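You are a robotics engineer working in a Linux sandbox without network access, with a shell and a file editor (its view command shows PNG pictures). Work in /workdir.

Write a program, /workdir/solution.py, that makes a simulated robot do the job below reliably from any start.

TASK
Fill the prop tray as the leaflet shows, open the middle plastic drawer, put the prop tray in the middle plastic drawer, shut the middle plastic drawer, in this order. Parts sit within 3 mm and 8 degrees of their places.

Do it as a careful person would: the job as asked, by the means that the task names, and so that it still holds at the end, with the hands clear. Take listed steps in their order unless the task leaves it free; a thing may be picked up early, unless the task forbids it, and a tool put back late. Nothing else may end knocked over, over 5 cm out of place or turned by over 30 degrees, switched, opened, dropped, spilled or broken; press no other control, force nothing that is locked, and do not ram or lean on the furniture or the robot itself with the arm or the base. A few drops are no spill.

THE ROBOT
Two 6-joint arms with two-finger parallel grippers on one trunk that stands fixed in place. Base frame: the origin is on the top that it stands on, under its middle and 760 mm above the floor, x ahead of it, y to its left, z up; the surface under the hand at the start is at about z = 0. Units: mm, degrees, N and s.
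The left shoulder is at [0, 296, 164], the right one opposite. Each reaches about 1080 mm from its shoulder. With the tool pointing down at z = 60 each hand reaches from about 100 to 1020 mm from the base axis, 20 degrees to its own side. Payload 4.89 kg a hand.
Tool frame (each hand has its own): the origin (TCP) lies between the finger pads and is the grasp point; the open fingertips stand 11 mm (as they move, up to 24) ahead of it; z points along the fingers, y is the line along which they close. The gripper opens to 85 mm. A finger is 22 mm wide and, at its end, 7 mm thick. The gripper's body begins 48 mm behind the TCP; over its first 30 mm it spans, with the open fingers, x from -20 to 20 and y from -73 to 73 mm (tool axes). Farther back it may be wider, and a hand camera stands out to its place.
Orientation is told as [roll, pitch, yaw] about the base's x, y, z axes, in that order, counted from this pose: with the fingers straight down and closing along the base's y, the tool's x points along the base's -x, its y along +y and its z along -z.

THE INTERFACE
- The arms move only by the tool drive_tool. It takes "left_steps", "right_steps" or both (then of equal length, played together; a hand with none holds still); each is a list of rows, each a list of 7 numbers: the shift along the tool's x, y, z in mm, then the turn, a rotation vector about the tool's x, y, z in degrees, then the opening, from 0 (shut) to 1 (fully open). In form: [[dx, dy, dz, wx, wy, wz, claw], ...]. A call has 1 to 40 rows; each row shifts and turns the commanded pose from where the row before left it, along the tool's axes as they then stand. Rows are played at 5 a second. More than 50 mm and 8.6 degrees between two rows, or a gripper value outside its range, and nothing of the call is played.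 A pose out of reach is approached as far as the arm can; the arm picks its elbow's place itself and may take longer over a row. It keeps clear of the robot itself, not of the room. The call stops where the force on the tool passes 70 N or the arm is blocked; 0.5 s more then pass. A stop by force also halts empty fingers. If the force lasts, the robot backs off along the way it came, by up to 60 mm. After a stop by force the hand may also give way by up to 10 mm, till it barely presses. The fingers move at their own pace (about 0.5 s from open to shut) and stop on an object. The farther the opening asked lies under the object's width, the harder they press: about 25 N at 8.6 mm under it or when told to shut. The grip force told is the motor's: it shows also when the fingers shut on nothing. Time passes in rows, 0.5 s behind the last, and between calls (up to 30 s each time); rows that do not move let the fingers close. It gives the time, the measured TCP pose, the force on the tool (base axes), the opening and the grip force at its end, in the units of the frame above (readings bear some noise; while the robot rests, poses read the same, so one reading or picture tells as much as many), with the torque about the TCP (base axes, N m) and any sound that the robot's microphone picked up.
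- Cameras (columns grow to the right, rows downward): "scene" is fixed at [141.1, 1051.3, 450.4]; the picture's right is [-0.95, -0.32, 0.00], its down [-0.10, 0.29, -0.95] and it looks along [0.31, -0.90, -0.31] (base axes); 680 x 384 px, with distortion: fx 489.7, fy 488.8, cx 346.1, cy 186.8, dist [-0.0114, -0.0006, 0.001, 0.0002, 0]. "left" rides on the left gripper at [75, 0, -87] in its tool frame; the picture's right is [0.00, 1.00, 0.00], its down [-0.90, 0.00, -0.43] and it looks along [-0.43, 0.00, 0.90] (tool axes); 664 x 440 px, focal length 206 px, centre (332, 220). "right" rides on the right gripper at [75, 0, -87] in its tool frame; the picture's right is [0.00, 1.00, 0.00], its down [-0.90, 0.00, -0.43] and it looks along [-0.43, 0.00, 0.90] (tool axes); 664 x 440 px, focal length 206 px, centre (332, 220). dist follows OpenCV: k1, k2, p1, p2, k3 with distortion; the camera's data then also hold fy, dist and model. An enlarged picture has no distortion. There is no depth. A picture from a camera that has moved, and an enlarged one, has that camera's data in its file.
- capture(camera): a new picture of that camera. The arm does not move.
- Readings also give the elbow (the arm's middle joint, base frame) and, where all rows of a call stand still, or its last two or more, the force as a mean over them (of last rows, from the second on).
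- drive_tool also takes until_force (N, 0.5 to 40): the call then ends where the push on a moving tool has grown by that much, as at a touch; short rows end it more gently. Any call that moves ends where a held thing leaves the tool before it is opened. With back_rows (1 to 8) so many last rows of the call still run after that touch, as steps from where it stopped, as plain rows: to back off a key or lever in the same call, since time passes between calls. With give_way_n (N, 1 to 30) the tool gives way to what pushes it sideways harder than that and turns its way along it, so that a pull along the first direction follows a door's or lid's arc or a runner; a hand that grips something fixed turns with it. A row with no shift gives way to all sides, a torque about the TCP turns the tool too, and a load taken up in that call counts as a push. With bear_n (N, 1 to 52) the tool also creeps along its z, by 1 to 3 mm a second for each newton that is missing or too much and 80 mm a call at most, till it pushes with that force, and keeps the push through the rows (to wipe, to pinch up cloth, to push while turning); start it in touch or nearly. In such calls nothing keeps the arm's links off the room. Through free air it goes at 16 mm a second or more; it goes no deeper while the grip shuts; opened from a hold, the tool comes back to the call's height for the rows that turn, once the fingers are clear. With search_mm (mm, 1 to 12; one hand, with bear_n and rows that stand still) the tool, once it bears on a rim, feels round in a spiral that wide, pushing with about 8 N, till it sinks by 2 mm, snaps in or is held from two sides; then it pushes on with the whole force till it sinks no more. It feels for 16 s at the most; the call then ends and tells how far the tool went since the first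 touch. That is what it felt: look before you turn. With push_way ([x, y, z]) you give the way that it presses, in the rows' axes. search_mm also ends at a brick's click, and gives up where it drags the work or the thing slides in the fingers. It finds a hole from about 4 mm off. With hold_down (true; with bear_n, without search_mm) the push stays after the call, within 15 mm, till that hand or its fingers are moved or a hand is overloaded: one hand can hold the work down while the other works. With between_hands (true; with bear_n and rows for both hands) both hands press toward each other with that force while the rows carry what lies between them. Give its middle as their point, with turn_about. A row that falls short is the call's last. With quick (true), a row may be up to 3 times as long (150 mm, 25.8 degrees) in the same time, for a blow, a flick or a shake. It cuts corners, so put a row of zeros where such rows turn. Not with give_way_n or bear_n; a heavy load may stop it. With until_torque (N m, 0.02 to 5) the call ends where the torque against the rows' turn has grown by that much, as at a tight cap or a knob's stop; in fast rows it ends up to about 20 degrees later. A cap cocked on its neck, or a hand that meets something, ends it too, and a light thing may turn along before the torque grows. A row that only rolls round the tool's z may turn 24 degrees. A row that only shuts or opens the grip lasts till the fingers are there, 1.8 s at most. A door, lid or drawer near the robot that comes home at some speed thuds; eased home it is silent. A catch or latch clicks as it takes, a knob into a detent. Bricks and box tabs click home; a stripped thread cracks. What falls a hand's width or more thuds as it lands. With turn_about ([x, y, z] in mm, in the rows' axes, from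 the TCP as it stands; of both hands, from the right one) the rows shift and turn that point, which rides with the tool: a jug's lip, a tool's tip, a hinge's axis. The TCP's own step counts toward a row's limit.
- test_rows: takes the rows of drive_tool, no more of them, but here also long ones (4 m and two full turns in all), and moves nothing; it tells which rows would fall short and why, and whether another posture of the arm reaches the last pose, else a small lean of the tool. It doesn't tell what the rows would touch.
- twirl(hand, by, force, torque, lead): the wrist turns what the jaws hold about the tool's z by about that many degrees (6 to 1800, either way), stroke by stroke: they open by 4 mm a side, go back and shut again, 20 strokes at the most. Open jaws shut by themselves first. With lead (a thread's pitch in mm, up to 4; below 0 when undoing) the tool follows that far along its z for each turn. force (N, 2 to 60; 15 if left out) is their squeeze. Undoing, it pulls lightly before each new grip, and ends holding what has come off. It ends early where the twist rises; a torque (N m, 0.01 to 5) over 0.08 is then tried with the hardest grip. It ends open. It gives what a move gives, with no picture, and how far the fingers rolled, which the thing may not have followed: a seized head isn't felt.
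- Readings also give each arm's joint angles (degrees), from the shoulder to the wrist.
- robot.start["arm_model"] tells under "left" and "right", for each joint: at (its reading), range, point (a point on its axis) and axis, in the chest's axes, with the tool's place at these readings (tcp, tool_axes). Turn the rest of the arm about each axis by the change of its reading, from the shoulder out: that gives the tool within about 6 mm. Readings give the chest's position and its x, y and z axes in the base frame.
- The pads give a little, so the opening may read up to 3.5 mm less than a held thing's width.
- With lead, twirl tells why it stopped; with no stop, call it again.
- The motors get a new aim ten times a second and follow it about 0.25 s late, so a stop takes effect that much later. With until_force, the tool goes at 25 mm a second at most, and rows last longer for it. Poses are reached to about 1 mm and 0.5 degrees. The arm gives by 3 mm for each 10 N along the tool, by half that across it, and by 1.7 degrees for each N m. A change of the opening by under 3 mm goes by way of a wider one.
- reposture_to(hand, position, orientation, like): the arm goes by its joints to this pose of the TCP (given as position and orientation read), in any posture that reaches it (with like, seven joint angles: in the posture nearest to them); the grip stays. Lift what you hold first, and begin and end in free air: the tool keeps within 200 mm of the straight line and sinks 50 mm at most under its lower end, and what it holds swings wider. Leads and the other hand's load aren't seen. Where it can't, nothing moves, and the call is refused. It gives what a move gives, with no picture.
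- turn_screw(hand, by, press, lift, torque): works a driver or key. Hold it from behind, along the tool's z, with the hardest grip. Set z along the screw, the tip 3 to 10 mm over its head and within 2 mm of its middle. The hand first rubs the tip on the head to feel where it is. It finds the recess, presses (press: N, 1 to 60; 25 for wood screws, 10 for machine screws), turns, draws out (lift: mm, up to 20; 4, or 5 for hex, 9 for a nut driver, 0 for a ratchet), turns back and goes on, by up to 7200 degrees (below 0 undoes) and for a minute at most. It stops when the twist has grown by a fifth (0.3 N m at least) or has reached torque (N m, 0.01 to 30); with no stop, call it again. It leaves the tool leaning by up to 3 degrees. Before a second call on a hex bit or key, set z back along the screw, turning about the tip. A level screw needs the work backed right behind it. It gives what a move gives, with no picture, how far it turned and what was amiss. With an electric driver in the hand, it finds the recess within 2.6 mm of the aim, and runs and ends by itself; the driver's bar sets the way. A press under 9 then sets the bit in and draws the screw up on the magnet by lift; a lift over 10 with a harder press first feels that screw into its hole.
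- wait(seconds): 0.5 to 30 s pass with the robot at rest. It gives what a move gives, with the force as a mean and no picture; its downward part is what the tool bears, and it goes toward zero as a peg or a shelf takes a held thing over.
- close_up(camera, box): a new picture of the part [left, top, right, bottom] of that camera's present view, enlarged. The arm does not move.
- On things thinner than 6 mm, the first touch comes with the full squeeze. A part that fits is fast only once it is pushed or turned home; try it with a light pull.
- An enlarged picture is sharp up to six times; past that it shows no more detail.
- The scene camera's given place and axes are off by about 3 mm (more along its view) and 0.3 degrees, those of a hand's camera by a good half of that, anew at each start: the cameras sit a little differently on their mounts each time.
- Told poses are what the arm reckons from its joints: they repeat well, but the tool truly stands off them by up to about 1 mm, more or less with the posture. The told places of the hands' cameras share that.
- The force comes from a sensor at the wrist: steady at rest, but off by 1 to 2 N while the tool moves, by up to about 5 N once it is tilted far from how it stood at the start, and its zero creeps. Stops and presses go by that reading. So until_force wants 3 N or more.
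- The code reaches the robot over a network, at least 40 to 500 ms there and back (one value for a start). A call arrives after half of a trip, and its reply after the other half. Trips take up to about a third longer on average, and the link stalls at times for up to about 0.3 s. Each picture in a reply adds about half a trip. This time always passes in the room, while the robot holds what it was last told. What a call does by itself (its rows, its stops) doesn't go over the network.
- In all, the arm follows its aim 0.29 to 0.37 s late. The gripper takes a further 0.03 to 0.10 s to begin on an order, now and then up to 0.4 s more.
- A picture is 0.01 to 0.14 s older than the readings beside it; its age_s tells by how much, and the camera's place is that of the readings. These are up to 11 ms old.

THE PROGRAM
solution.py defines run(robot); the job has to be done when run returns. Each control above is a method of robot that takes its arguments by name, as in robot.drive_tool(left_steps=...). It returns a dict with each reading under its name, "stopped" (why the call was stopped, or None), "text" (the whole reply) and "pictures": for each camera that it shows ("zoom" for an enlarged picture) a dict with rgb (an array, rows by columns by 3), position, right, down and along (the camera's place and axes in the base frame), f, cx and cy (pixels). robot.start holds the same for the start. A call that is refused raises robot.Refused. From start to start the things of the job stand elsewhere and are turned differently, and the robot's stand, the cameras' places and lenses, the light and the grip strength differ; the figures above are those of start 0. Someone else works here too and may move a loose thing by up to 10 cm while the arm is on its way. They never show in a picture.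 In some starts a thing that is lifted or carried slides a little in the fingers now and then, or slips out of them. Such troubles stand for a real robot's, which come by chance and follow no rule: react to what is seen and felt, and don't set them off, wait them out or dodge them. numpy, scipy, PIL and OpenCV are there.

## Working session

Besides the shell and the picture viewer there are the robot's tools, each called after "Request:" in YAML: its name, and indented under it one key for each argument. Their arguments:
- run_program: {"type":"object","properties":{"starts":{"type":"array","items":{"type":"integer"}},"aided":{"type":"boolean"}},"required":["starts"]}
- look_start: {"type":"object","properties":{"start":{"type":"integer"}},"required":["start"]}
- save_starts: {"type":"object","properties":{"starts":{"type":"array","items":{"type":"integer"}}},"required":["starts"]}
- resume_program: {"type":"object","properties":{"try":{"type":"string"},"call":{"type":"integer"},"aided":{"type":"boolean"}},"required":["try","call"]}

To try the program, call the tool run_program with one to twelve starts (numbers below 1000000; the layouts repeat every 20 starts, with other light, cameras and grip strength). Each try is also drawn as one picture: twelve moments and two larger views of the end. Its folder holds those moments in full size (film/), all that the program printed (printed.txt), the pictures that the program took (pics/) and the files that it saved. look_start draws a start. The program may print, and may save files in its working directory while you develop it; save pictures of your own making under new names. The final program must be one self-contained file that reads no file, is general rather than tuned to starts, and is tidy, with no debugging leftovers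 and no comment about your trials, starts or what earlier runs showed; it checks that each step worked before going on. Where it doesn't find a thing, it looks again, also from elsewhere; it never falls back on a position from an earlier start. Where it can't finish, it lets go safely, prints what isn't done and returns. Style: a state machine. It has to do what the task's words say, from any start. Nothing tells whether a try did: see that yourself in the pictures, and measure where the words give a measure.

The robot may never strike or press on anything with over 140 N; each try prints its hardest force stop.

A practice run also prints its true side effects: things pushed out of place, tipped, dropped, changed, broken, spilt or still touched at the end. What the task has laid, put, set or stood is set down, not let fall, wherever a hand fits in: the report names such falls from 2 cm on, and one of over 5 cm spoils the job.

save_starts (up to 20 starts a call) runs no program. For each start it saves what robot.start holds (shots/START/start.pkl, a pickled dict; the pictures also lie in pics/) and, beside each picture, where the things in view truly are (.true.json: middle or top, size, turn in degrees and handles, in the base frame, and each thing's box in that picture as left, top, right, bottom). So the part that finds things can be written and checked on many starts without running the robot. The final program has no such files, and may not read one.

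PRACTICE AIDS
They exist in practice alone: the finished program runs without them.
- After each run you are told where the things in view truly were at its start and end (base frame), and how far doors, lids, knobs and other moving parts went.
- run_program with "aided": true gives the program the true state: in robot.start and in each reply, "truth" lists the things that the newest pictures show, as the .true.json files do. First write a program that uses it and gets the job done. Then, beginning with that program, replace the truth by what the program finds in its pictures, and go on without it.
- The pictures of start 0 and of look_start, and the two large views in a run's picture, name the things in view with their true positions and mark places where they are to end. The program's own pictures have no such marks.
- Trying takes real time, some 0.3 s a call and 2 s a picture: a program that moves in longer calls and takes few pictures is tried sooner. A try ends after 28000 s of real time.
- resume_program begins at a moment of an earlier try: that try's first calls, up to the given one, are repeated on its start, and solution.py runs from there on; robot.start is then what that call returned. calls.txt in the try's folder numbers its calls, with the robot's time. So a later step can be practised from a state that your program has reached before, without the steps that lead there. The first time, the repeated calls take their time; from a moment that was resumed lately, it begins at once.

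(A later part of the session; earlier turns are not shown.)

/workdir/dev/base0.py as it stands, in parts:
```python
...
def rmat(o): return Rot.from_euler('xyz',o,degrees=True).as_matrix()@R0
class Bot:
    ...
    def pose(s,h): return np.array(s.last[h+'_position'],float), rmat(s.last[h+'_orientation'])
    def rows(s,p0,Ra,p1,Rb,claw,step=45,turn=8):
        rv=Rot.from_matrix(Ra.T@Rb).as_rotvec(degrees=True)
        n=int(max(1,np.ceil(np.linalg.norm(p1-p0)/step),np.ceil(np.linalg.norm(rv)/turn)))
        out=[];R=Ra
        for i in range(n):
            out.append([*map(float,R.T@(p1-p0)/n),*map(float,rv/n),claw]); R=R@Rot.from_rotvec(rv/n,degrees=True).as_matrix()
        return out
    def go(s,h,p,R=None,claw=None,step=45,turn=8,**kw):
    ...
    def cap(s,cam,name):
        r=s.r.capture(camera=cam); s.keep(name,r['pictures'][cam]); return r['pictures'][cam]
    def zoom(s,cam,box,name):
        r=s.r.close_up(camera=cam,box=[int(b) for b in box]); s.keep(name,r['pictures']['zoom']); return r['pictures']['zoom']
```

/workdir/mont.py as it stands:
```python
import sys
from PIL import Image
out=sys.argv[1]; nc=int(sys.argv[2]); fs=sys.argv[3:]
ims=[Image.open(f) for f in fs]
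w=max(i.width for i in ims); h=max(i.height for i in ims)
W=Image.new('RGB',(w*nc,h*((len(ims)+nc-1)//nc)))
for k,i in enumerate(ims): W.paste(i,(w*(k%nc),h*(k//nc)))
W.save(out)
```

View /workdir/v/a.png

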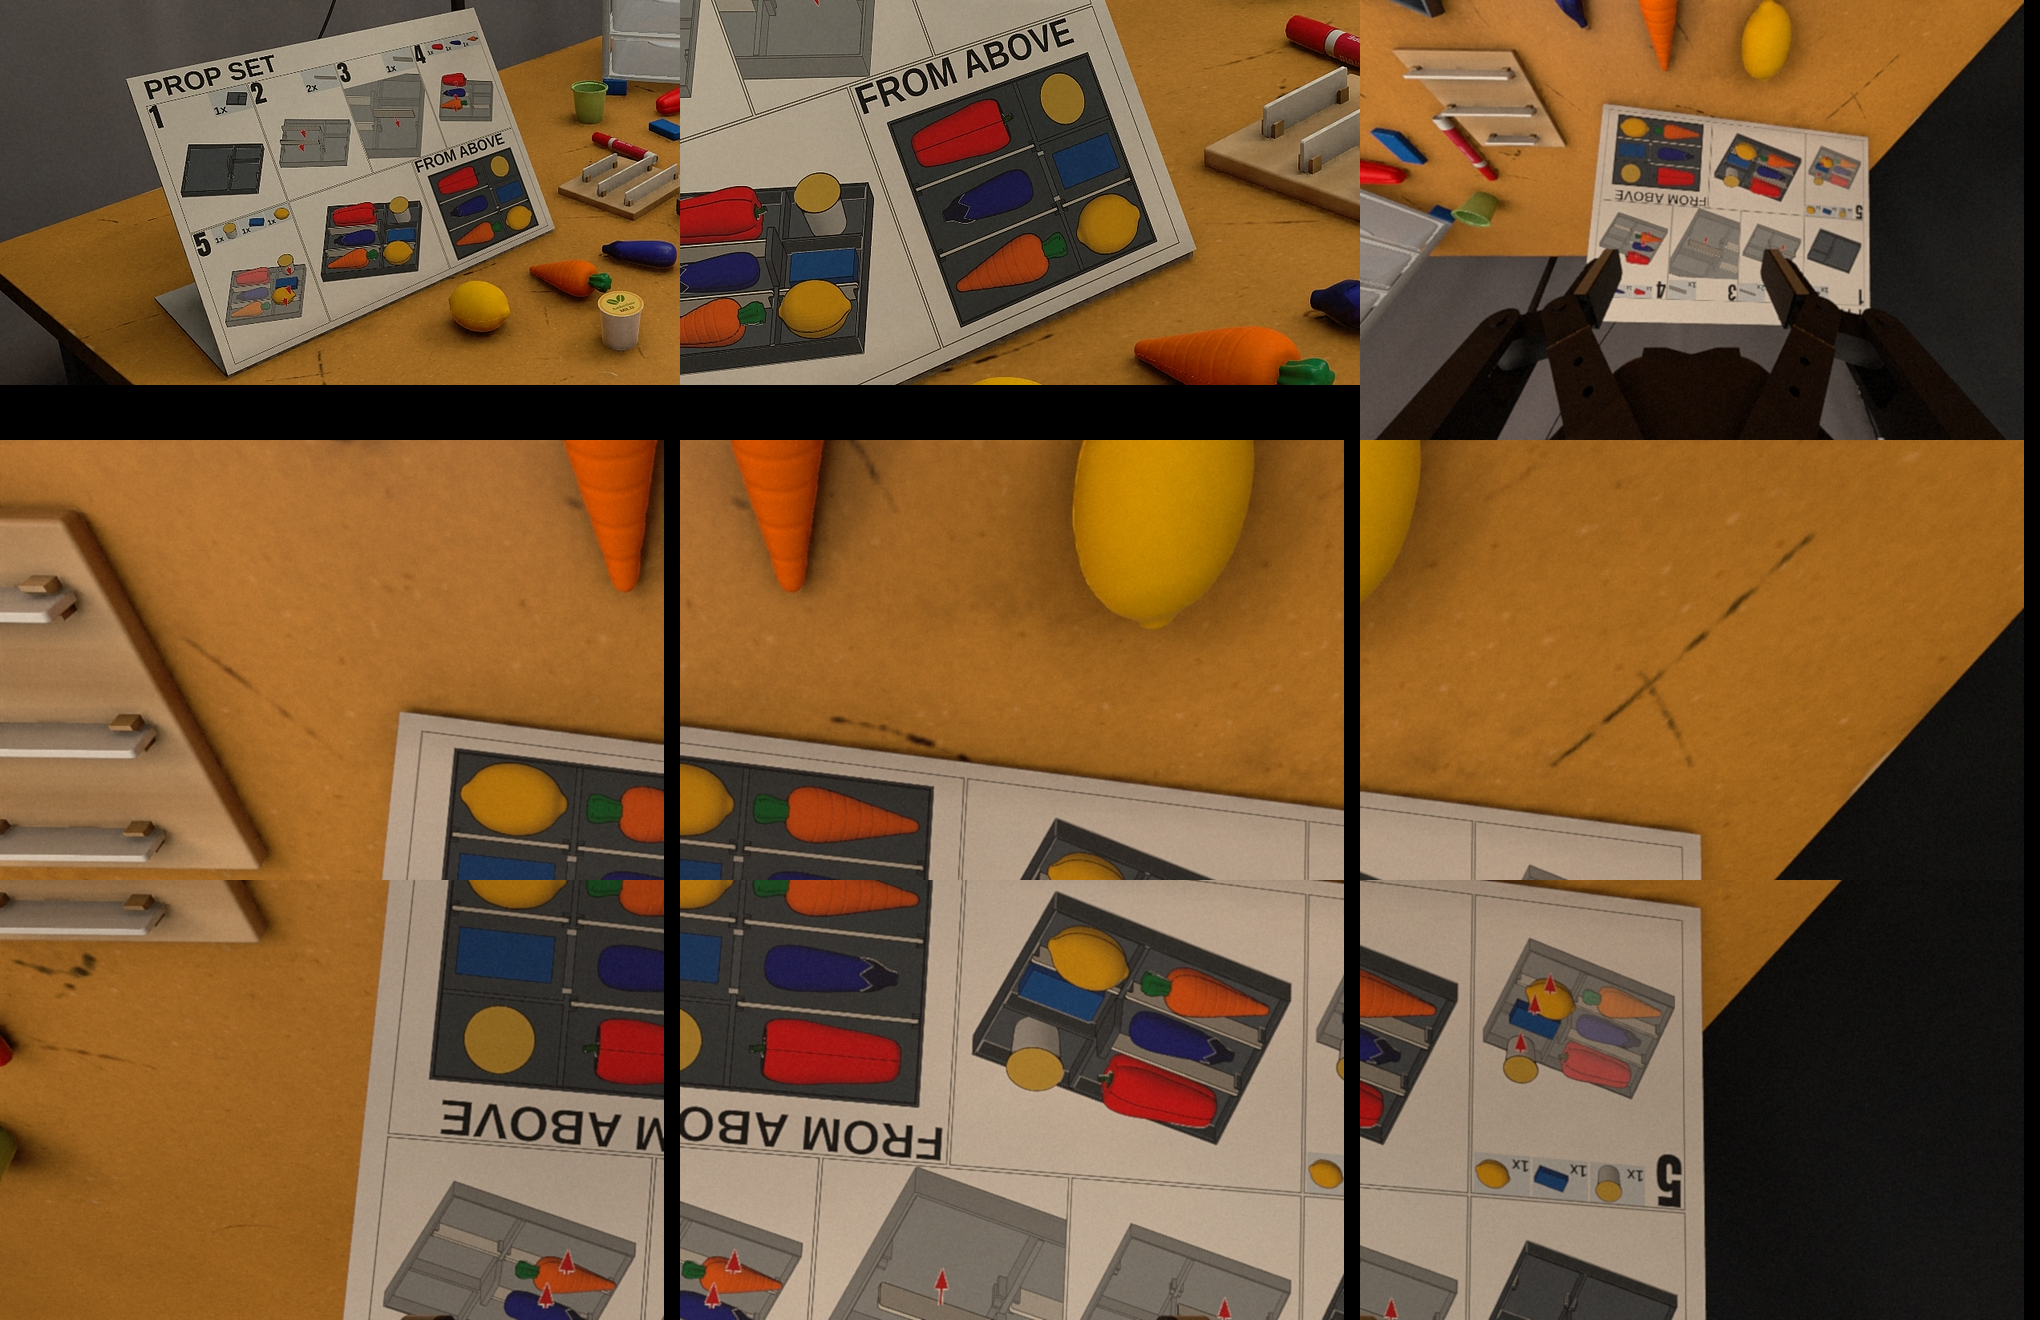

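View /workdir/v/b.png

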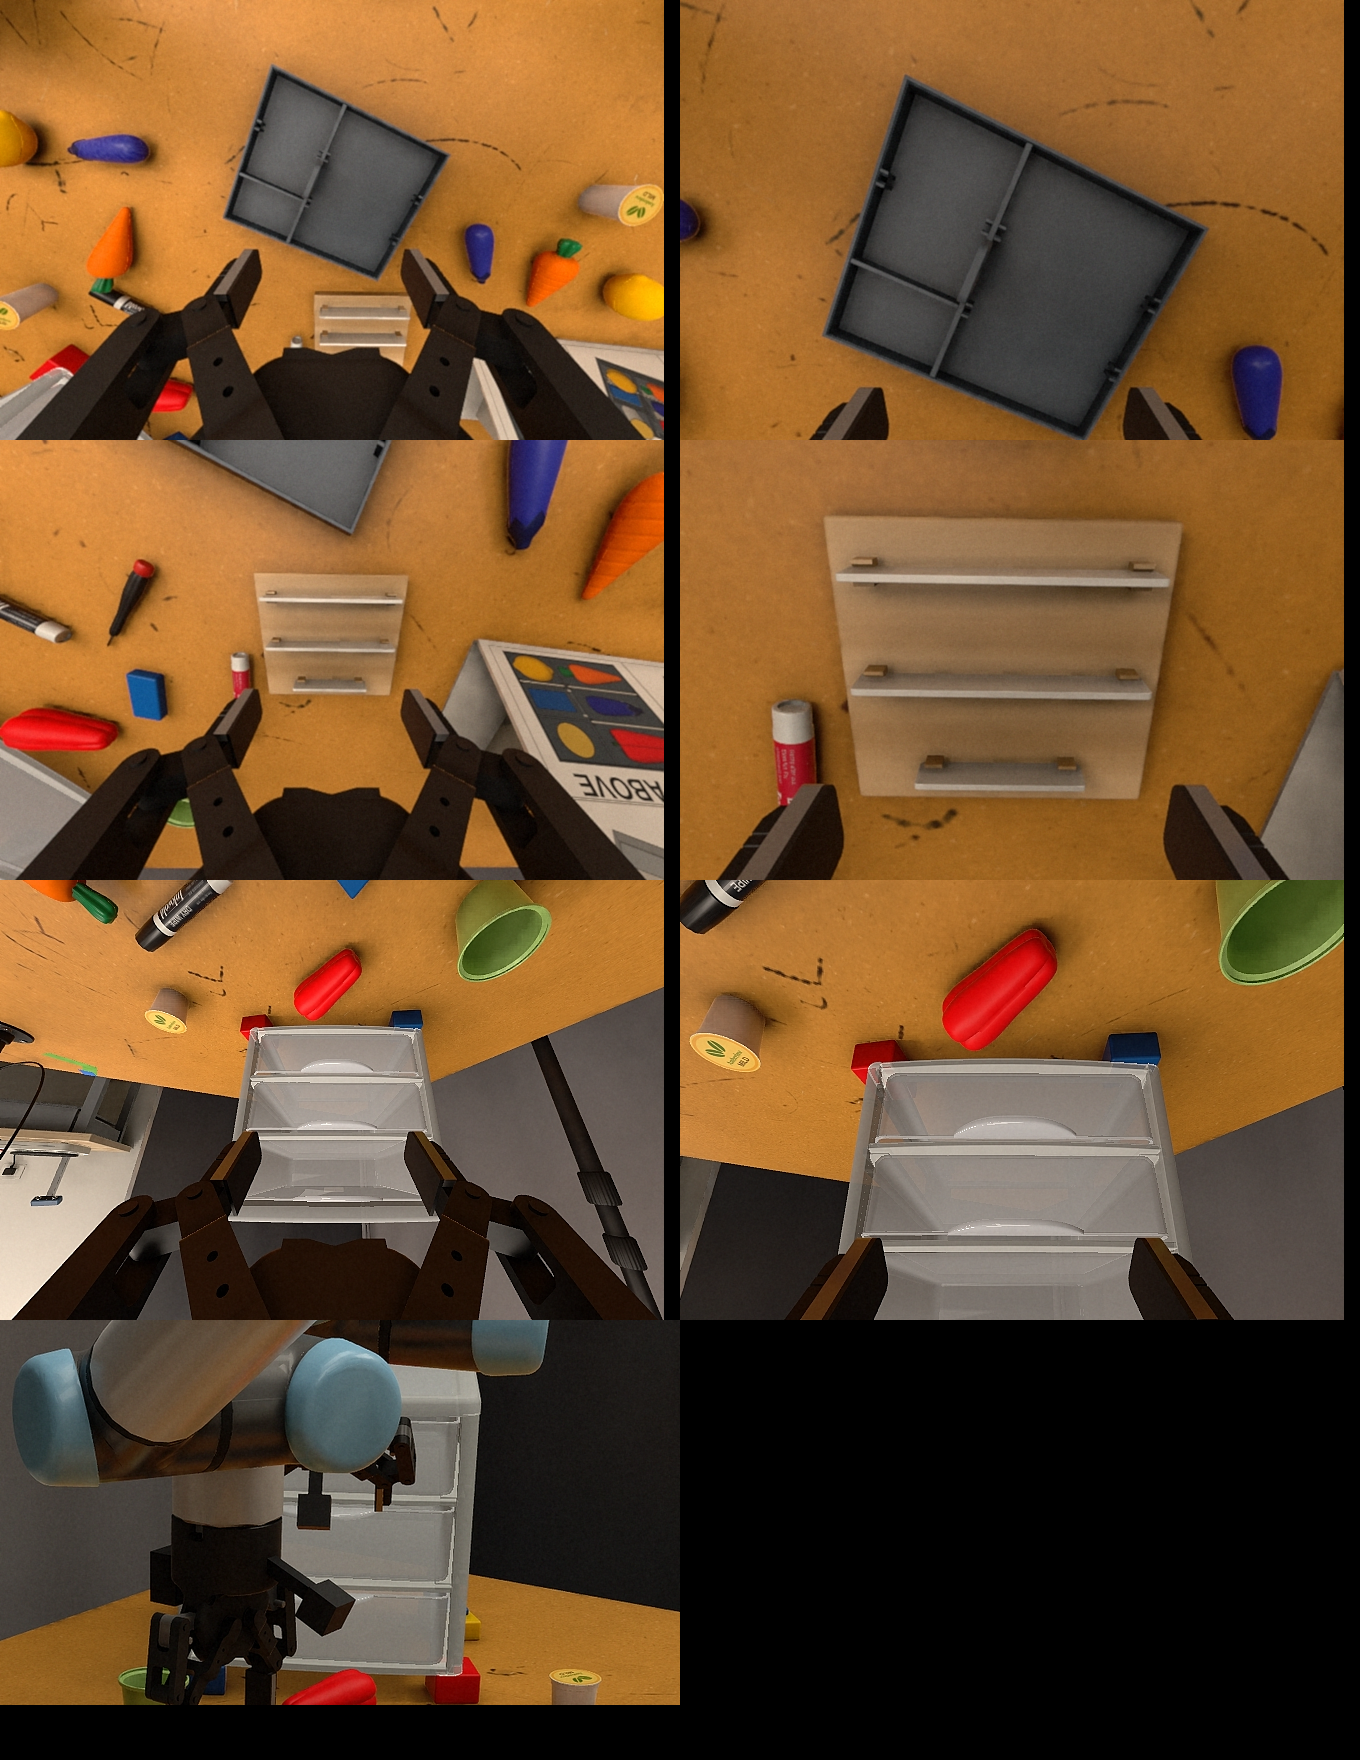

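```bash
cd /workdir; cat >> dev/base0.py <<'E'
    CP=np.array([75.,0,-87]); CA=np.array([[0,1,0],[-.9022,0,-.4313],[-.4313,0,.9022]])
    def zat(s,h,P,k,name):
        p,R=s.pose(h); c=s.CA@(R.T@(np.array(P,float)-p)-s.CP); u=332+206*c[0]/c[2]; v=220+206*c[1]/c[2]
        w,hh=332/k,220/k
        u=np.clip(u,w,664-w); v=np.clip(v,hh,440-hh)
        return s.zoom(h,[u-w,v-hh,u+w,v+hh],name)
    def aim(s,h,P,dist,R,ang=5,**kw):
        R=np.array(R,float)
        if R.shape==(3,): R=rmat(R)
        d=np.array([-np.sin(np.radians(ang)),0,np.cos(np.radians(ang))])
        return s.go(h,np.array(P,float)-R@(s.CP+dist*d),R,**kw)
def th(robot,name,i=0): return [t for t in robot.start['truth'] if t['name']==name][i]
def rz(a): return Rot.from_euler('z',a,degrees=True).as_matrix()
E
cat > dev/e2.py <<'E'
def run(robot):
    b=Bot(robot)
    t=th(robot,'prop tray'); C=np.array(t['centre'])*[1,1,0]; Y=t['yaw']
    T=lambda *p: C+rz(Y)@np.array(p,float)
    b.go('left',[540,280,260],[0,-45,0])
    b.cap('left','L0')
    b.zat('left',[595,275,55],4,'L1')
    b.zat('left',[680,350,170],2,'L2')
    b.go('left',[400,100,260],[0,0,0])
    b.aim('left',T(0,0,20),200,[0,0,Y+90],ang=0); b.zat('left',T(0,0,20),1.7,'T1')
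    b.aim('left',T(0,0,20),200,[0,-35,Y+90],ang=0); b.zat('left',T(0,0,20),1.7,'T2')
    b.aim('left',T(0,0,20),200,[0,-35,Y+20],ang=0); b.zat('left',T(0,0,20),1.7,'T3'); b.zat('left',T(23,0,25),4,'T4')
    b.aim('left',T(23,-29,22),180,[0,0,Y],ang=0); b.zat('left',T(23,-29,22),6,'T5')
    b.aim('left',T(103,-29,22),140,[0,-30,Y],ang=10); b.zat('left',T(103,-29,15),6,'T6')
    b.go('left',[350,250,300],[0,0,0])
    d=th(robot,'middle plastic drawer'); H=np.array(d['handles'][0]); a=np.array(d['axis']); A=np.degrees(np.arctan2(-a[1],-a[0]))
    b.go('right',H+a*150+[0,0,150],[0,0,A])
    b.aim('right',H,220,[0,-30,A],ang=15); b.zat('right',H,2,'D1')
    b.go('right',H+a*150+[0,0,20],[0,-90,A]); b.cap('right','D2')
    b.go('right',H+a*70+[0,0,0],[0,-90,A]); b.zat('right',H,2,'D3')
    Rh=rmat([0,-90,A])@rz(90)
    b.go('right',H+a*70+[0,0,0],Rh); b.zat('right',H,2,'D4')
    b.go('right',H+a*70+[0,0,0],rz(-40)@Rh); b.zat('right',H,2,'D5')
    b.zoom('scene',[350,70,470,190],'Ds')
E
cat dev/base0.py dev/e2.py > solution.py
```

```text
(no output)
```

Request:
run_program:
  starts: [8]
  aided: true

```text
start 8: the program ran to its end; ended at 30 s after 29 calls; force stops 0; side effects: none; picture: runs/003_start8/film.png
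truly, at the start (base frame, mm): prop tray middle [300.0, 5.0, 28.0], turned -114.0 degrees; long divider middle [473.0, 50.0, 22.0], turned -91.0 degrees; long divider middle [518.0, 49.0, 22.0], turned -91.0 degrees; short divider middle [563.0, 48.0, 22.0], turned -91.0 degrees; toy carrot middle [381.0, -276.0, 20.0], turned -20.0 degrees; toy eggplant middle [259.0, -252.0, 16.0], turned 91.0 degrees; toy pepper middle [631.0, -277.0, 22.0], turned -107.0 degrees; toy lemon middle [249.0, -355.0, 25.0], turned 139.0 degrees; flat wooden bar middle [587.0, -166.0, 8.0], turned -14.0 degrees; coffee pod middle [458.0, -413.0, 22.0], turned 67.0 degrees; toy carrot middle [420.0, 297.0, 20.0], turned 179.0 degrees; toy eggplant middle [390.0, 201.0, 16.0], turned -162.0 degrees; toy lemon middle [445.0, 411.0, 25.0], turned 14.0 degrees; coffee pod middle [317.0, 340.0, 22.0], turned -112.0 degrees; middle plastic drawer middle [747.0, -453.0, 136.0], slid to 0.0 (shut 0.0, open 210.0); middle plastic drawer inside top [724.0, -411.0, 122.0], turned -151.0 degrees
truly, at the end (base frame, mm): prop tray middle [300.0, 5.0, 28.0], turned -114.0 degrees; long divider middle [473.0, 50.0, 22.0], turned -91.0 degrees; long divider middle [518.0, 49.0, 22.0], turned -91.0 degrees; short divider middle [563.0, 48.0, 22.0], turned -91.0 degrees; toy carrot middle [381.0, -276.0, 20.0], turned -20.0 degrees; toy eggplant middle [259.0, -252.0, 16.0], turned 91.0 degrees; toy pepper middle [631.0, -277.0, 22.0], turned -107.0 degrees; toy lemon middle [249.0, -355.0, 25.0], turned 139.0 degrees; flat wooden bar middle [587.0, -166.0, 8.0], turned -14.0 degrees; coffee pod middle [458.0, -413.0, 22.0], turned 67.0 degrees; toy carrot middle [420.0, 297.0, 20.0], turned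 179.0 degrees; toy eggplant middle [390.0, 201.0, 16.0], turned -162.0 degrees; toy lemon middle [445.0, 411.0, 25.0], turned 14.0 degrees; coffee pod middle [317.0, 340.0, 22.0], turned -112.0 degrees; middle plastic drawer middle [747.0, -453.0, 136.0], slid to 0.0 (shut 0.0, open 210.0); middle plastic drawer inside top [724.0, -411.0, 122.0], turned -151.0 degrees
truly, parts that move: middle plastic drawer slides from 0 (shut) to 210 (open) mm: 0 at the start, 0 to 0 on the way, 0 at the end
1.9 left [540 280 260] [540.1, 280.0, 260.3] [-0.2, -45.2, -0.1] F [-0.2, 1.6, -3.3] T [-0.16, -0.37, -0.09] gap 85.0 0.1 J [0.9, -11.4, 0.0, 135.7, 169.5, 90.3, 0.5] None
4.8 left [400 100 260] [400.1, 100.0, 260.2] [0.2, 0.0, 0.3] F [0.1, -0.1, 0.0] T [-0.01, 0.01, -0.01] gap 85.0 0.1 J [26.7, -4.7, 0.0, 107.2, 102.4, 90.2, 27.0] None
6.4 left [368.5 -25.5 133. ] [369.1, -25.6, 132.7] [0.0, 0.1, -24.0] F [0.3, 0.4, 0.0] T [-0.08, 0.04, 0.01] gap 85.0 0.2 J [40.9, 12.4, 0.0, 109.0, 121.2, 90.0, 16.9] None
8.5 left [296.9   6.4 155.6] [297.0, 7.0, 155.3] [0.0, -34.9, -24.1] F [-0.1, 1.5, -2.3] T [-0.27, -0.21, -0.08] gap 85.0 0.1 J [51.7, -0.4, 0.0, 137.6, 169.0, 105.3, 23.1] None
11.2 left [300.2   8.4 155.6] [300.2, 8.3, 155.8] [0.0, -35.5, -94.1] F [-0.4, 1.2, -1.0] T [-0.21, -0.07, 0.03] gap 85.0 0.0 J [26.1, -6.3, 0.0, 137.7, 146.4, 57.4, -63.6] None
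13.6 left [233.6 -72.7 115. ] [233.5, -72.7, 114.7] [0.0, 0.3, -113.9] F [0.2, 0.0, 0.1] T [-0.01, 0.03, 0.0] gap 85.0 0.1 J [55.9, 11.4, 0.0, 113.4, 124.7, 90.3, -58.1] None
15.4 left [224.1 -94.2  91.4] [224.2, -94.6, 91.3] [-0.1, -29.8, -113.9] F [-0.5, 0.2, -0.3] T [-0.07, -0.07, 0.04] gap 85.0 0.1 J [45.2, 11.7, 0.0, 128.0, 151.3, 62.4, -65.9] None
19.3 left [350 250 300] [350.4, 250.9, 298.6] [-0.3, 0.0, -0.1] F [-0.1, 0.1, 0.1] T [-0.03, -0.03, 0.0] gap 85.0 0.0 J [6.5, -25.7, 0.0, 116.6, 90.9, 89.7, 6.4] None
21.7 right [ 593. -172.  333.] [592.6, -171.2, 332.7] [0.1, 0.0, -61.2] F [0.2, -0.3, -0.3] T [0.04, 0.01, -0.01] gap 85.0 0.0 J [11.9, 10.8, 0.0, 80.2, 91.1, 90.0, 73.1] None
24.0 right [ 642.4 -262.6  300.7] [641.9, -263.2, 300.0] [0.2, -30.0, -61.8] F [1.4, 0.4, -0.2] T [-0.1, 0.17, -0.11] gap 85.0 0.0 J [13.4, 12.1, 0.0, 90.4, 111.1, 118.9, 73.0] None
26.7 right [ 593. -172.  203.] [617.7, -217.6, 252.4] [0.0, -59.9, -61.4] F [2.3, 1.1, -0.3] T [-0.17, 0.15, -0.37] gap 85.0 0.0 J [27.2, 19.7, 0.0, 100.0, 121.9, 149.9, 87.4] None
27.8 right [ 631.4 -242.4  183. ] [617.7, -217.6, 252.3] [0.0, -59.9, -61.4] F [2.4, 1.4, -0.2] T [-0.17, 0.17, -0.4] gap 85.0 0.0 J [27.2, 19.7, 0.0, 100.0, 121.9, 149.9, 87.4] None
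29.0 right [ 631.4 -242.4  183. ] [617.5, -218.9, 250.5] [5.4, -60.3, -66.7] F [2.6, 1.9, -0.9] T [-0.29, 0.1, -0.46] gap 85.0 0.0 J [27.2, 19.7, 0.0, 101.2, 125.0, 150.4, 88.4] None
30.1 right [ 631.4 -242.4  183. ] [617.4, -218.9, 250.4] [5.3, -60.3, -66.5] F [2.5, 1.7, -0.7] T [-0.26, 0.11, -0.42] gap 85.0 0.0 J [27.2, 19.7, 0.0, 101.3, 125.0, 150.4, 88.4] None
```

```bash
cd /workdir; cd $(ls -d runs/* | tail -1); pwd; python3 ../../mont.py ../../v/a.png 2 T?.png;  python3 ../../mont.py ../../v/b.png 3 L?.png D?.png
```

```text
/workdir/runs/003_start8
```

View /workdir/v/a.png

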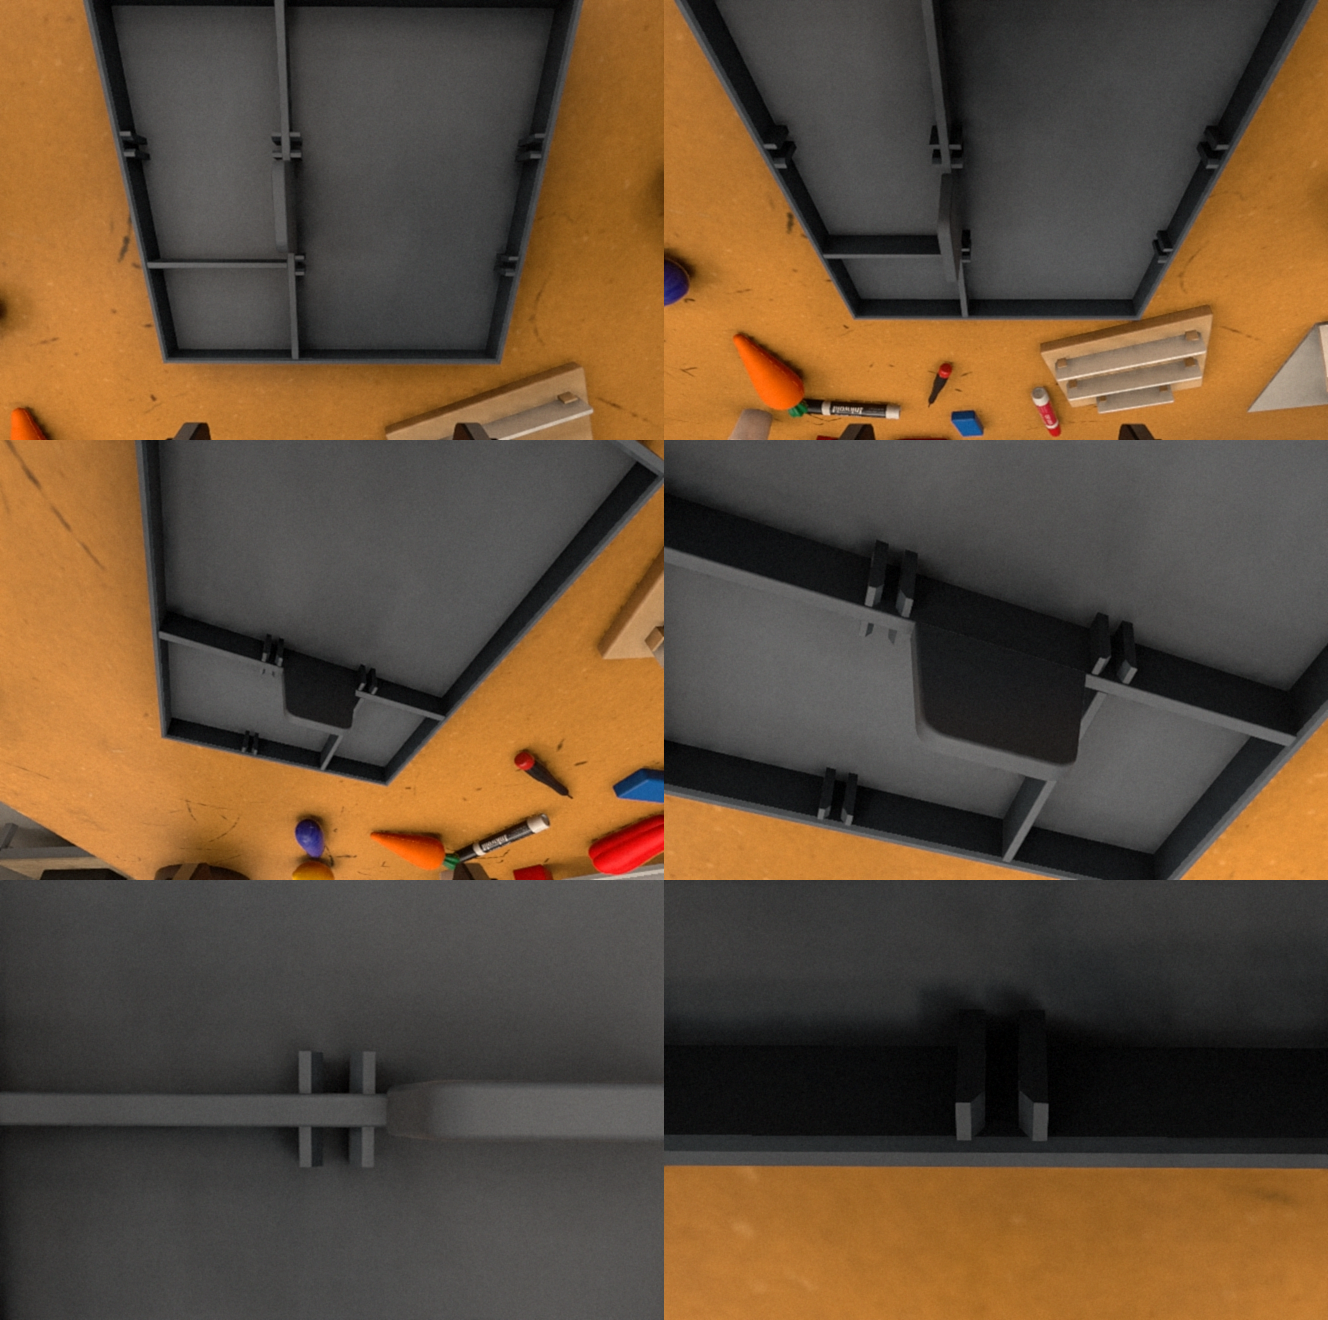

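View /workdir/v/b.png

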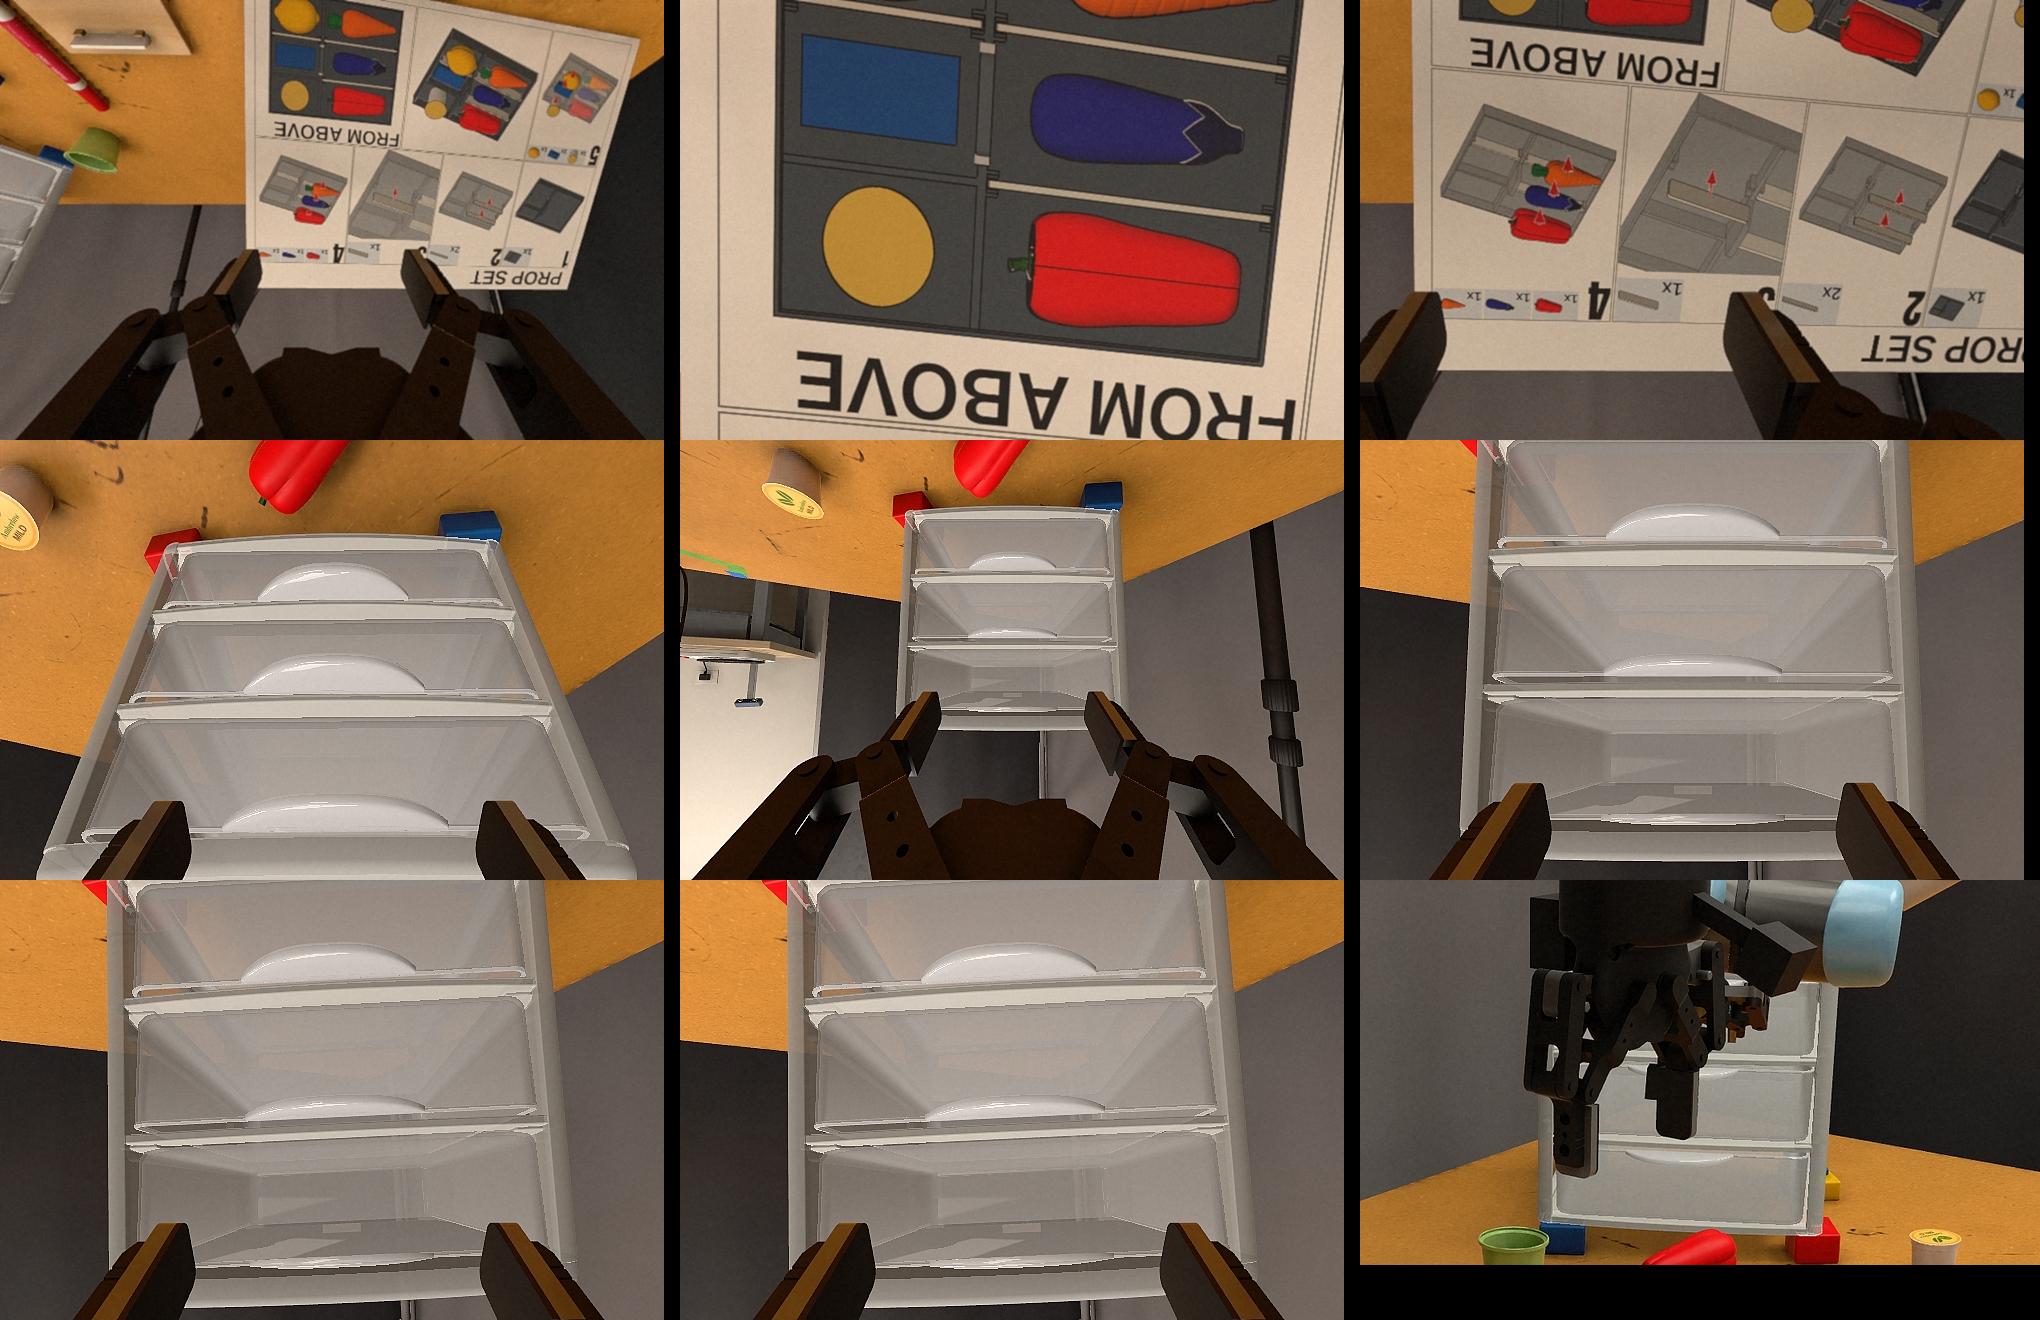

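```bash
cd /workdir; mkdir -p src; cat > src/00_head.py <<'E'
"""Fill the prop tray as the leaflet shows and put it away in the middle drawer.

Units are mm, degrees, N and s.  A pose is a 4 x 4 matrix in the robot's base frame.
"""
import itertools
from dataclasses import dataclass

import cv2
import numpy as np
from scipy import ndimage
from scipy.spatial.transform import Rotation

HANDS = ("left", "right")
OTHER = {"left": "right", "right": "left"}
UP = np.array([0.0, 0.0, 1.0])


class Trouble(Exception):
    """A step did not work out."""


# ---------------------------------------------------------------- poses

def shift(x=0.0, y=0.0, z=0.0):
    pose = np.eye(4)
    pose[:3, 3] = x, y, z
    return pose


def turn(x=0.0, y=0.0, z=0.0):
    """The pose of a rotation vector."""
    pose = np.eye(4)
    pose[:3, :3] = cv2.Rodrigues(np.radians([x, y, z]))[0]
    return pose


def flat(x, y, yaw, z=0.0):
    return shift(x, y, z) @ turn(z=yaw)


def inverse(pose):
    return np.linalg.inv(pose)


def apply(pose, points):
    return np.asarray(points, float) @ pose[:3, :3].T + pose[:3, 3]


def yaw_of(pose):
    return float(np.degrees(np.arctan2(pose[1, 0], pose[0, 0])))


def rotation_of(pose):
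    return Rotation.from_matrix(pose[:3, :3]).as_rotvec(degrees=True)


def wrap(angle, period=360.0):
    return (angle + period / 2) % period - period / 2


def length(vector):
    return float(np.linalg.norm(vector))


def unit(vector):
    return np.asarray(vector, float) / max(length(vector), 1e-9)


def at_height(pose, z):
    return shift(z=z - pose[2, 3]) @ pose


DOWN = turn(y=180)  # the tool with its fingers straight down, closing along y


E
cat > dev/kin0.py <<'E'
class Arm:
    """Geometry of one arm, worked out as a right arm (the left one is its mirror image)."""

    def __init__(self, model, chest):
        points = np.array(model["point"]) + chest
        across = np.array(model["axis"][1])
        self.mirror = np.array([1.0, -np.sign(points[0, 1]), 1.0])
        self.base = points[0] * self.mirror
        sideways = (points - points[0]) @ across
        planar = points - np.outer(sideways, across)
        self.shoulder_side, self.elbow_side, self.wrist_side = np.abs(sideways[[1, 3, 5]])
        self.upper = length(planar[3] - planar[1])
        self.fore = length(planar[4] - planar[3])
        to_tcp = np.array(model["tcp"]) + chest - points[5]
        self.wrist = abs(to_tcp @ model["axis"][5])
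        self.tool = abs(to_tcp @ model["axis"][6])
        self.limits = np.delete(np.array(model["range"]), 2, axis=0)

    def solve(self, pose):
        x, z = pose[:3, 0] * self.mirror, pose[:3, 2] * self.mirror
        hub = pose[:3, 3] * self.mirror - self.tool * z - self.base
        radius = np.hypot(hub[0], hub[1])
        if radius < self.wrist_side + 1: return None
        pan = np.arctan2(hub[1], hub[0]) - np.arcsin(self.wrist_side / radius)
        out = np.array([np.cos(pan), np.sin(pan), 0.0])
        side = np.array([-np.sin(pan), np.cos(pan), 0.0])
        link = unit(np.cross(z, side))
        wrist = hub - self.wrist * link
        r, h = wrist @ out, wrist[2]
        cosine = (r * r + h * h - self.upper ** 2 - self.fore ** 2) / (2 * self.upper * self.fore)
        if abs(cosine) > 1: return None
        bend = np.arccos(cosine)
        lean = np.arctan2(r, h) - np.arctan2(self.fore * np.sin(bend), self.upper + self.fore * cosine)
        pitch = lean + bend + np.arctan2(link[2], link @ out)
        roll = np.arctan2(np.cross(link, -x) @ z, link @ -x)
        return np.degrees([pan, lean, bend, pitch, np.arccos(z @ side), roll])
E
cat > dev/t1.py <<'E'
exec(open('src/00_head.py').read()); exec(open('dev/kin0.py').read())
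import pickle,json
np.set_printoptions(precision=0,suppress=True,linewidth=200)
for s in range(20):
    d=pickle.load(open(f'shots/{s}/start.pkl','rb'))
    A={h:Arm(d['arm_model'][h],np.array(d['chest position'])) for h in HANDS}
    def P(p,o):
        T=shift(*p); T[:3,:3]=Rotation.from_euler('xyz',o,degrees=True).as_matrix(); return T@DOWN
    if s==0:
        print(vars(A['left']))
        print(A['left'].solve(P([224.2, -94.6, 91.3], [-0.1, -29.8, -113.9])), A['right'].solve(P([617.5, -218.9, 250.5], [5.4, -60.3, -66.7])))
    t=[x for x in json.load(open(f'shots/{s}/pics/000_scene.true.json'))['things'] if x['name']=='middle plastic drawer'][0]
    H=np.array(t['handles'][0]); a=np.array(t['axis']); yaw=np.degrees(np.arctan2(-a[1],-a[0]))
    print(s,round(yaw),[d['pictures'][h]['f'] for h in HANDS], *[A[h].solve(P(H+a*k,[0,-90,yaw])) if A[h].solve(P(H+a*k,[0,-90,yaw])) is None else A[h].solve(P(H+a*k,[0,-90,yaw]))[:5] for h in HANDS for k in (15,250)])
E
python3 dev/t1.py
```

```text
{'mirror': array([ 1., -1.,  1.]), 'base': array([  60., -420.,  164.]), 'shoulder_side': np.float64(138.02755999999997), 'elbow_side': np.float64(7.018799999999996), 'wrist_side': np.float64(134.03714000000002), 'upper': 425.09202875727715, 'fore': 391.9389237515953, 'wrist': np.float64(99.99658000000004), 'tool': np.float64(242.05719), 'limits': array([[-170.,  170.],
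       [ -95.,  112.],
       [   2.,  164.],
       [ -66.,  273.],
       [-170.,  170.],
       [-175.,  175.]])}
[ 45.  12. 128. 151.  62. -66.] [ 27.  20. 101. 125. 150.  89.]
0 -64 [206.0, 206.0] [ 42.  78.  37. 205.  68.] [ 33.  53.  97. 240.  59.] [ 10.  51. 101. 242. 164.] [ 36.  35.  91.  36. 170.]
1 -36 [206.0, 206.0] None [ 66.  60.  78. 228. 120.] [-11.  43. 135. 268. 115.] [ 24.  45. 148. 283. 150.]
2 -41 [206.0, 206.0] [ 50.  60.  79. 229.  99.] [ 56.  46. 119. 255. 104.] [ 23.  45. 124. 258. 155.] [ 57.  20. 115.  45. 172.]
3 -33 [206.0, 206.0] [ 55.  82.  30. 201. 112.] [ 63.  57.  86. 233. 120.] [ -2.  44. 129. 263. 121.] [ 32.  43. 142. 275. 154.]
4 -35 [206.0, 206.0] [ 50.  78.  37. 205. 105.] [ 56.  55.  92. 237. 112.] [  4.  46. 120. 255. 129.] [ 34.  43. 131. 264. 159.]
5 -39 [206.0, 206.0] [ 47.  65.  68. 222.  98.] [ 52.  48. 111. 249. 102.] [ 17.  46. 118. 254. 147.] [ 48.  46. 118. 254. 178.]
6 -67 [206.0, 206.0] [ 30.  73.  48. 211.  53.] [ 15.  53.  97. 240.  39.] [ 20.  63.  70. 224. 177.] [ 39.  58.  49.  16. 164.]
7 -67 [206.0, 206.0] [ 30.  75.  45. 209.  53.] [ 16.  54.  95. 238.  39.] [ 19.  64.  70. 223. 176.] [ 39.  58.  48.  16. 164.]
8 -61 [206.0, 206.0] [ 35.  65.  66. 221.  63.] [ 22.  48. 112. 250.  50.] [ 22.  56.  89. 235. 174.] [ 44.  45.  73.  28. 164.]
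9 -49 [206.0, 206.0] [ 44.  79.  35. 204.  84.] [ 41.  53.  97. 240.  82.] [  9.  50. 105. 245. 148.] [ 35.  49. 107. 247. 175.]
10 -54 [206.0, 206.0] [ 39.  71.  54. 215.  75.] [ 32.  50. 106. 246.  68.] [ 17.  53.  96. 239. 160.] [ 41.  36.  90.  35. 176.]
11 -58 [206.0, 206.0] [ 38.  74.  46. 210.  70.] [ 30.  51. 102. 243.  62.] [ 15.  54.  93. 238. 163.] [ 38.  38.  86.  33. 173.]
12 -38 [206.0, 206.0] [ 51.  70.  56. 216. 103.] [ 57.  51. 103. 243. 108.] [ 10.  45. 124. 258. 139.] [ 44.  44. 127. 261. 172.]
13 -68 [206.0, 206.0] [ 39.  75.  44. 209.  61.] [ 27.  52.  98. 240.  48.] [ 14.  54.  94. 238. 172.] [ 37.  42.  79.  30. 165.]
14 -31 [206.0, 206.0] [ 51.  77.  39. 206. 110.] [ 59.  55.  91. 236. 118.] [  4.  45. 122. 257. 125.] [ 34.  43. 135. 268. 156.]
15 -51 [206.0, 206.0] [ 43.  68.  60. 218.  82.] [ 39.  48. 110. 248.  78.] [ 16.  49. 106. 246. 157.] [ 43.  29. 101.  40. 176.]
16 -59 [206.0, 206.0] [ 39.  75.  45. 210.  70.] [ 30.  51. 101. 242.  61.] [ 14.  54.  95. 238. 163.] [ 38.  38.  86.  34. 173.]
17 -40 [206.0, 206.0] [ 47.  76.  42. 208.  98.] [ 51.  53.  97. 240. 101.] [  8.  47. 115. 251. 137.] [ 37.  45. 122. 257. 167.]
18 -56 [206.0, 206.0] [ 39.  74.  47. 211.  72.] [ 31.  51. 102. 243.  64.] [ 15.  54.  94. 238. 161.] [ 38.  37.  87.  34. 175.]
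19 -52 [206.0, 206.0] [ 42.  77.  41. 207.  81.] [ 38.  52. 100. 242.  76.] [ 11.  51. 102. 243. 153.] [ 37.  51. 102. 243. 179.]
```

```bash
cd /workdir; cat > dev/e3.py <<'E'
def run(robot):
    b=Bot(robot)
    import sys,io
    so=sys.stdout; sys.stdout=open('log.txt','w')
    for st in ([0,0,0],[0,0,0],[0.3,0,0],[0.3,0,0],[0.3,0,0],[-0.3,0,0],[-0.3,0,0],[40,0,0],[0,0,0],[-40,0,0],[0,0,0],[0,40,0],[0,-40,0],[0,40,0],[0,-40,0]):
        b.last=robot.drive_tool(left_steps=[st+[0,0,0,1]]); print(st,b.last['time_s'],b.last['left_position'],b.last['left_orientation'])
    d=th(robot,'middle plastic drawer'); H=np.array(d['handles'][0]); a=np.array(d['axis']); A=np.degrees(np.arctan2(-a[1],-a[0]))
    p0,Ra=b.pose('right')
    r=robot.test_rows(right_steps=b.rows(p0,Ra,H+a*150,rmat([0,-90,A]),1)); print({k:v for k,v in r.items() if k!='truth'})
    r=robot.test_rows(right_steps=[[0,0,10,0,0,0,1]]); print({k:v for k,v in r.items() if k!='truth'})
    b.go('right',[400,-520,350],[0,0,0])
    Rh=rmat([0,-70,A])@rz(90)
    b.go('left',H+a*200+[0,0,120],rmat([0,-45,A]))
    b.go('left',H+a*70+[0,0,0],Rh); b.cap('left','D1')
    b.go('left',H+a*70+[0,0,-40],Rh); b.zat('left',H,2,'D2')
    b.go('right',[480,-470,200],[0,-45,40]); b.zat('right',H,3,'D3')
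    b.go('left',H+a*50+[0,0,12],Rh,claw=0.45)
    b.go('left',H+a*14+[0,0,4],Rh,step=5,until_force=4); b.zat('right',H,3,'D4')
    b.go('left',H+a*14+[0,0,4],Rh,claw=0); b.zat('right',H,3,'D5'); b.zat('left',H,3,'D6')
    for k in range(1,5):
        b.go('left',H+a*(14+k*52)+[0,0,4],Rh,step=8,until_force=20)
        print([t for t in robot.capture(camera='scene')['truth'] if 'drawer' in t['name'] or 'cab' in t['name']])
    b.go('left',H+a*(14+220)+[0,0,4],Rh,step=2,until_force=8)
    b.zat('left',H+a*210,3,'D7')
    b.go('left',b.pose('left')[0],Rh,claw=0.5)
    b.go('left',H+a*(14+280)+[0,0,24],Rh)
    b.go('left',H+a*(14+280)+[0,0,150],rmat([0,-30,A]))
    b.go('left',H+a*50+[0,0,170],rmat([0,0,A]),claw=1); b.cap('left','D8'); b.zat('left',H+a*100-[0,0,30],2,'D9')
    sys.stdout.close(); sys.stdout=so
E
cat dev/base0.py dev/e3.py > solution.py
```

```text
(no output)
```

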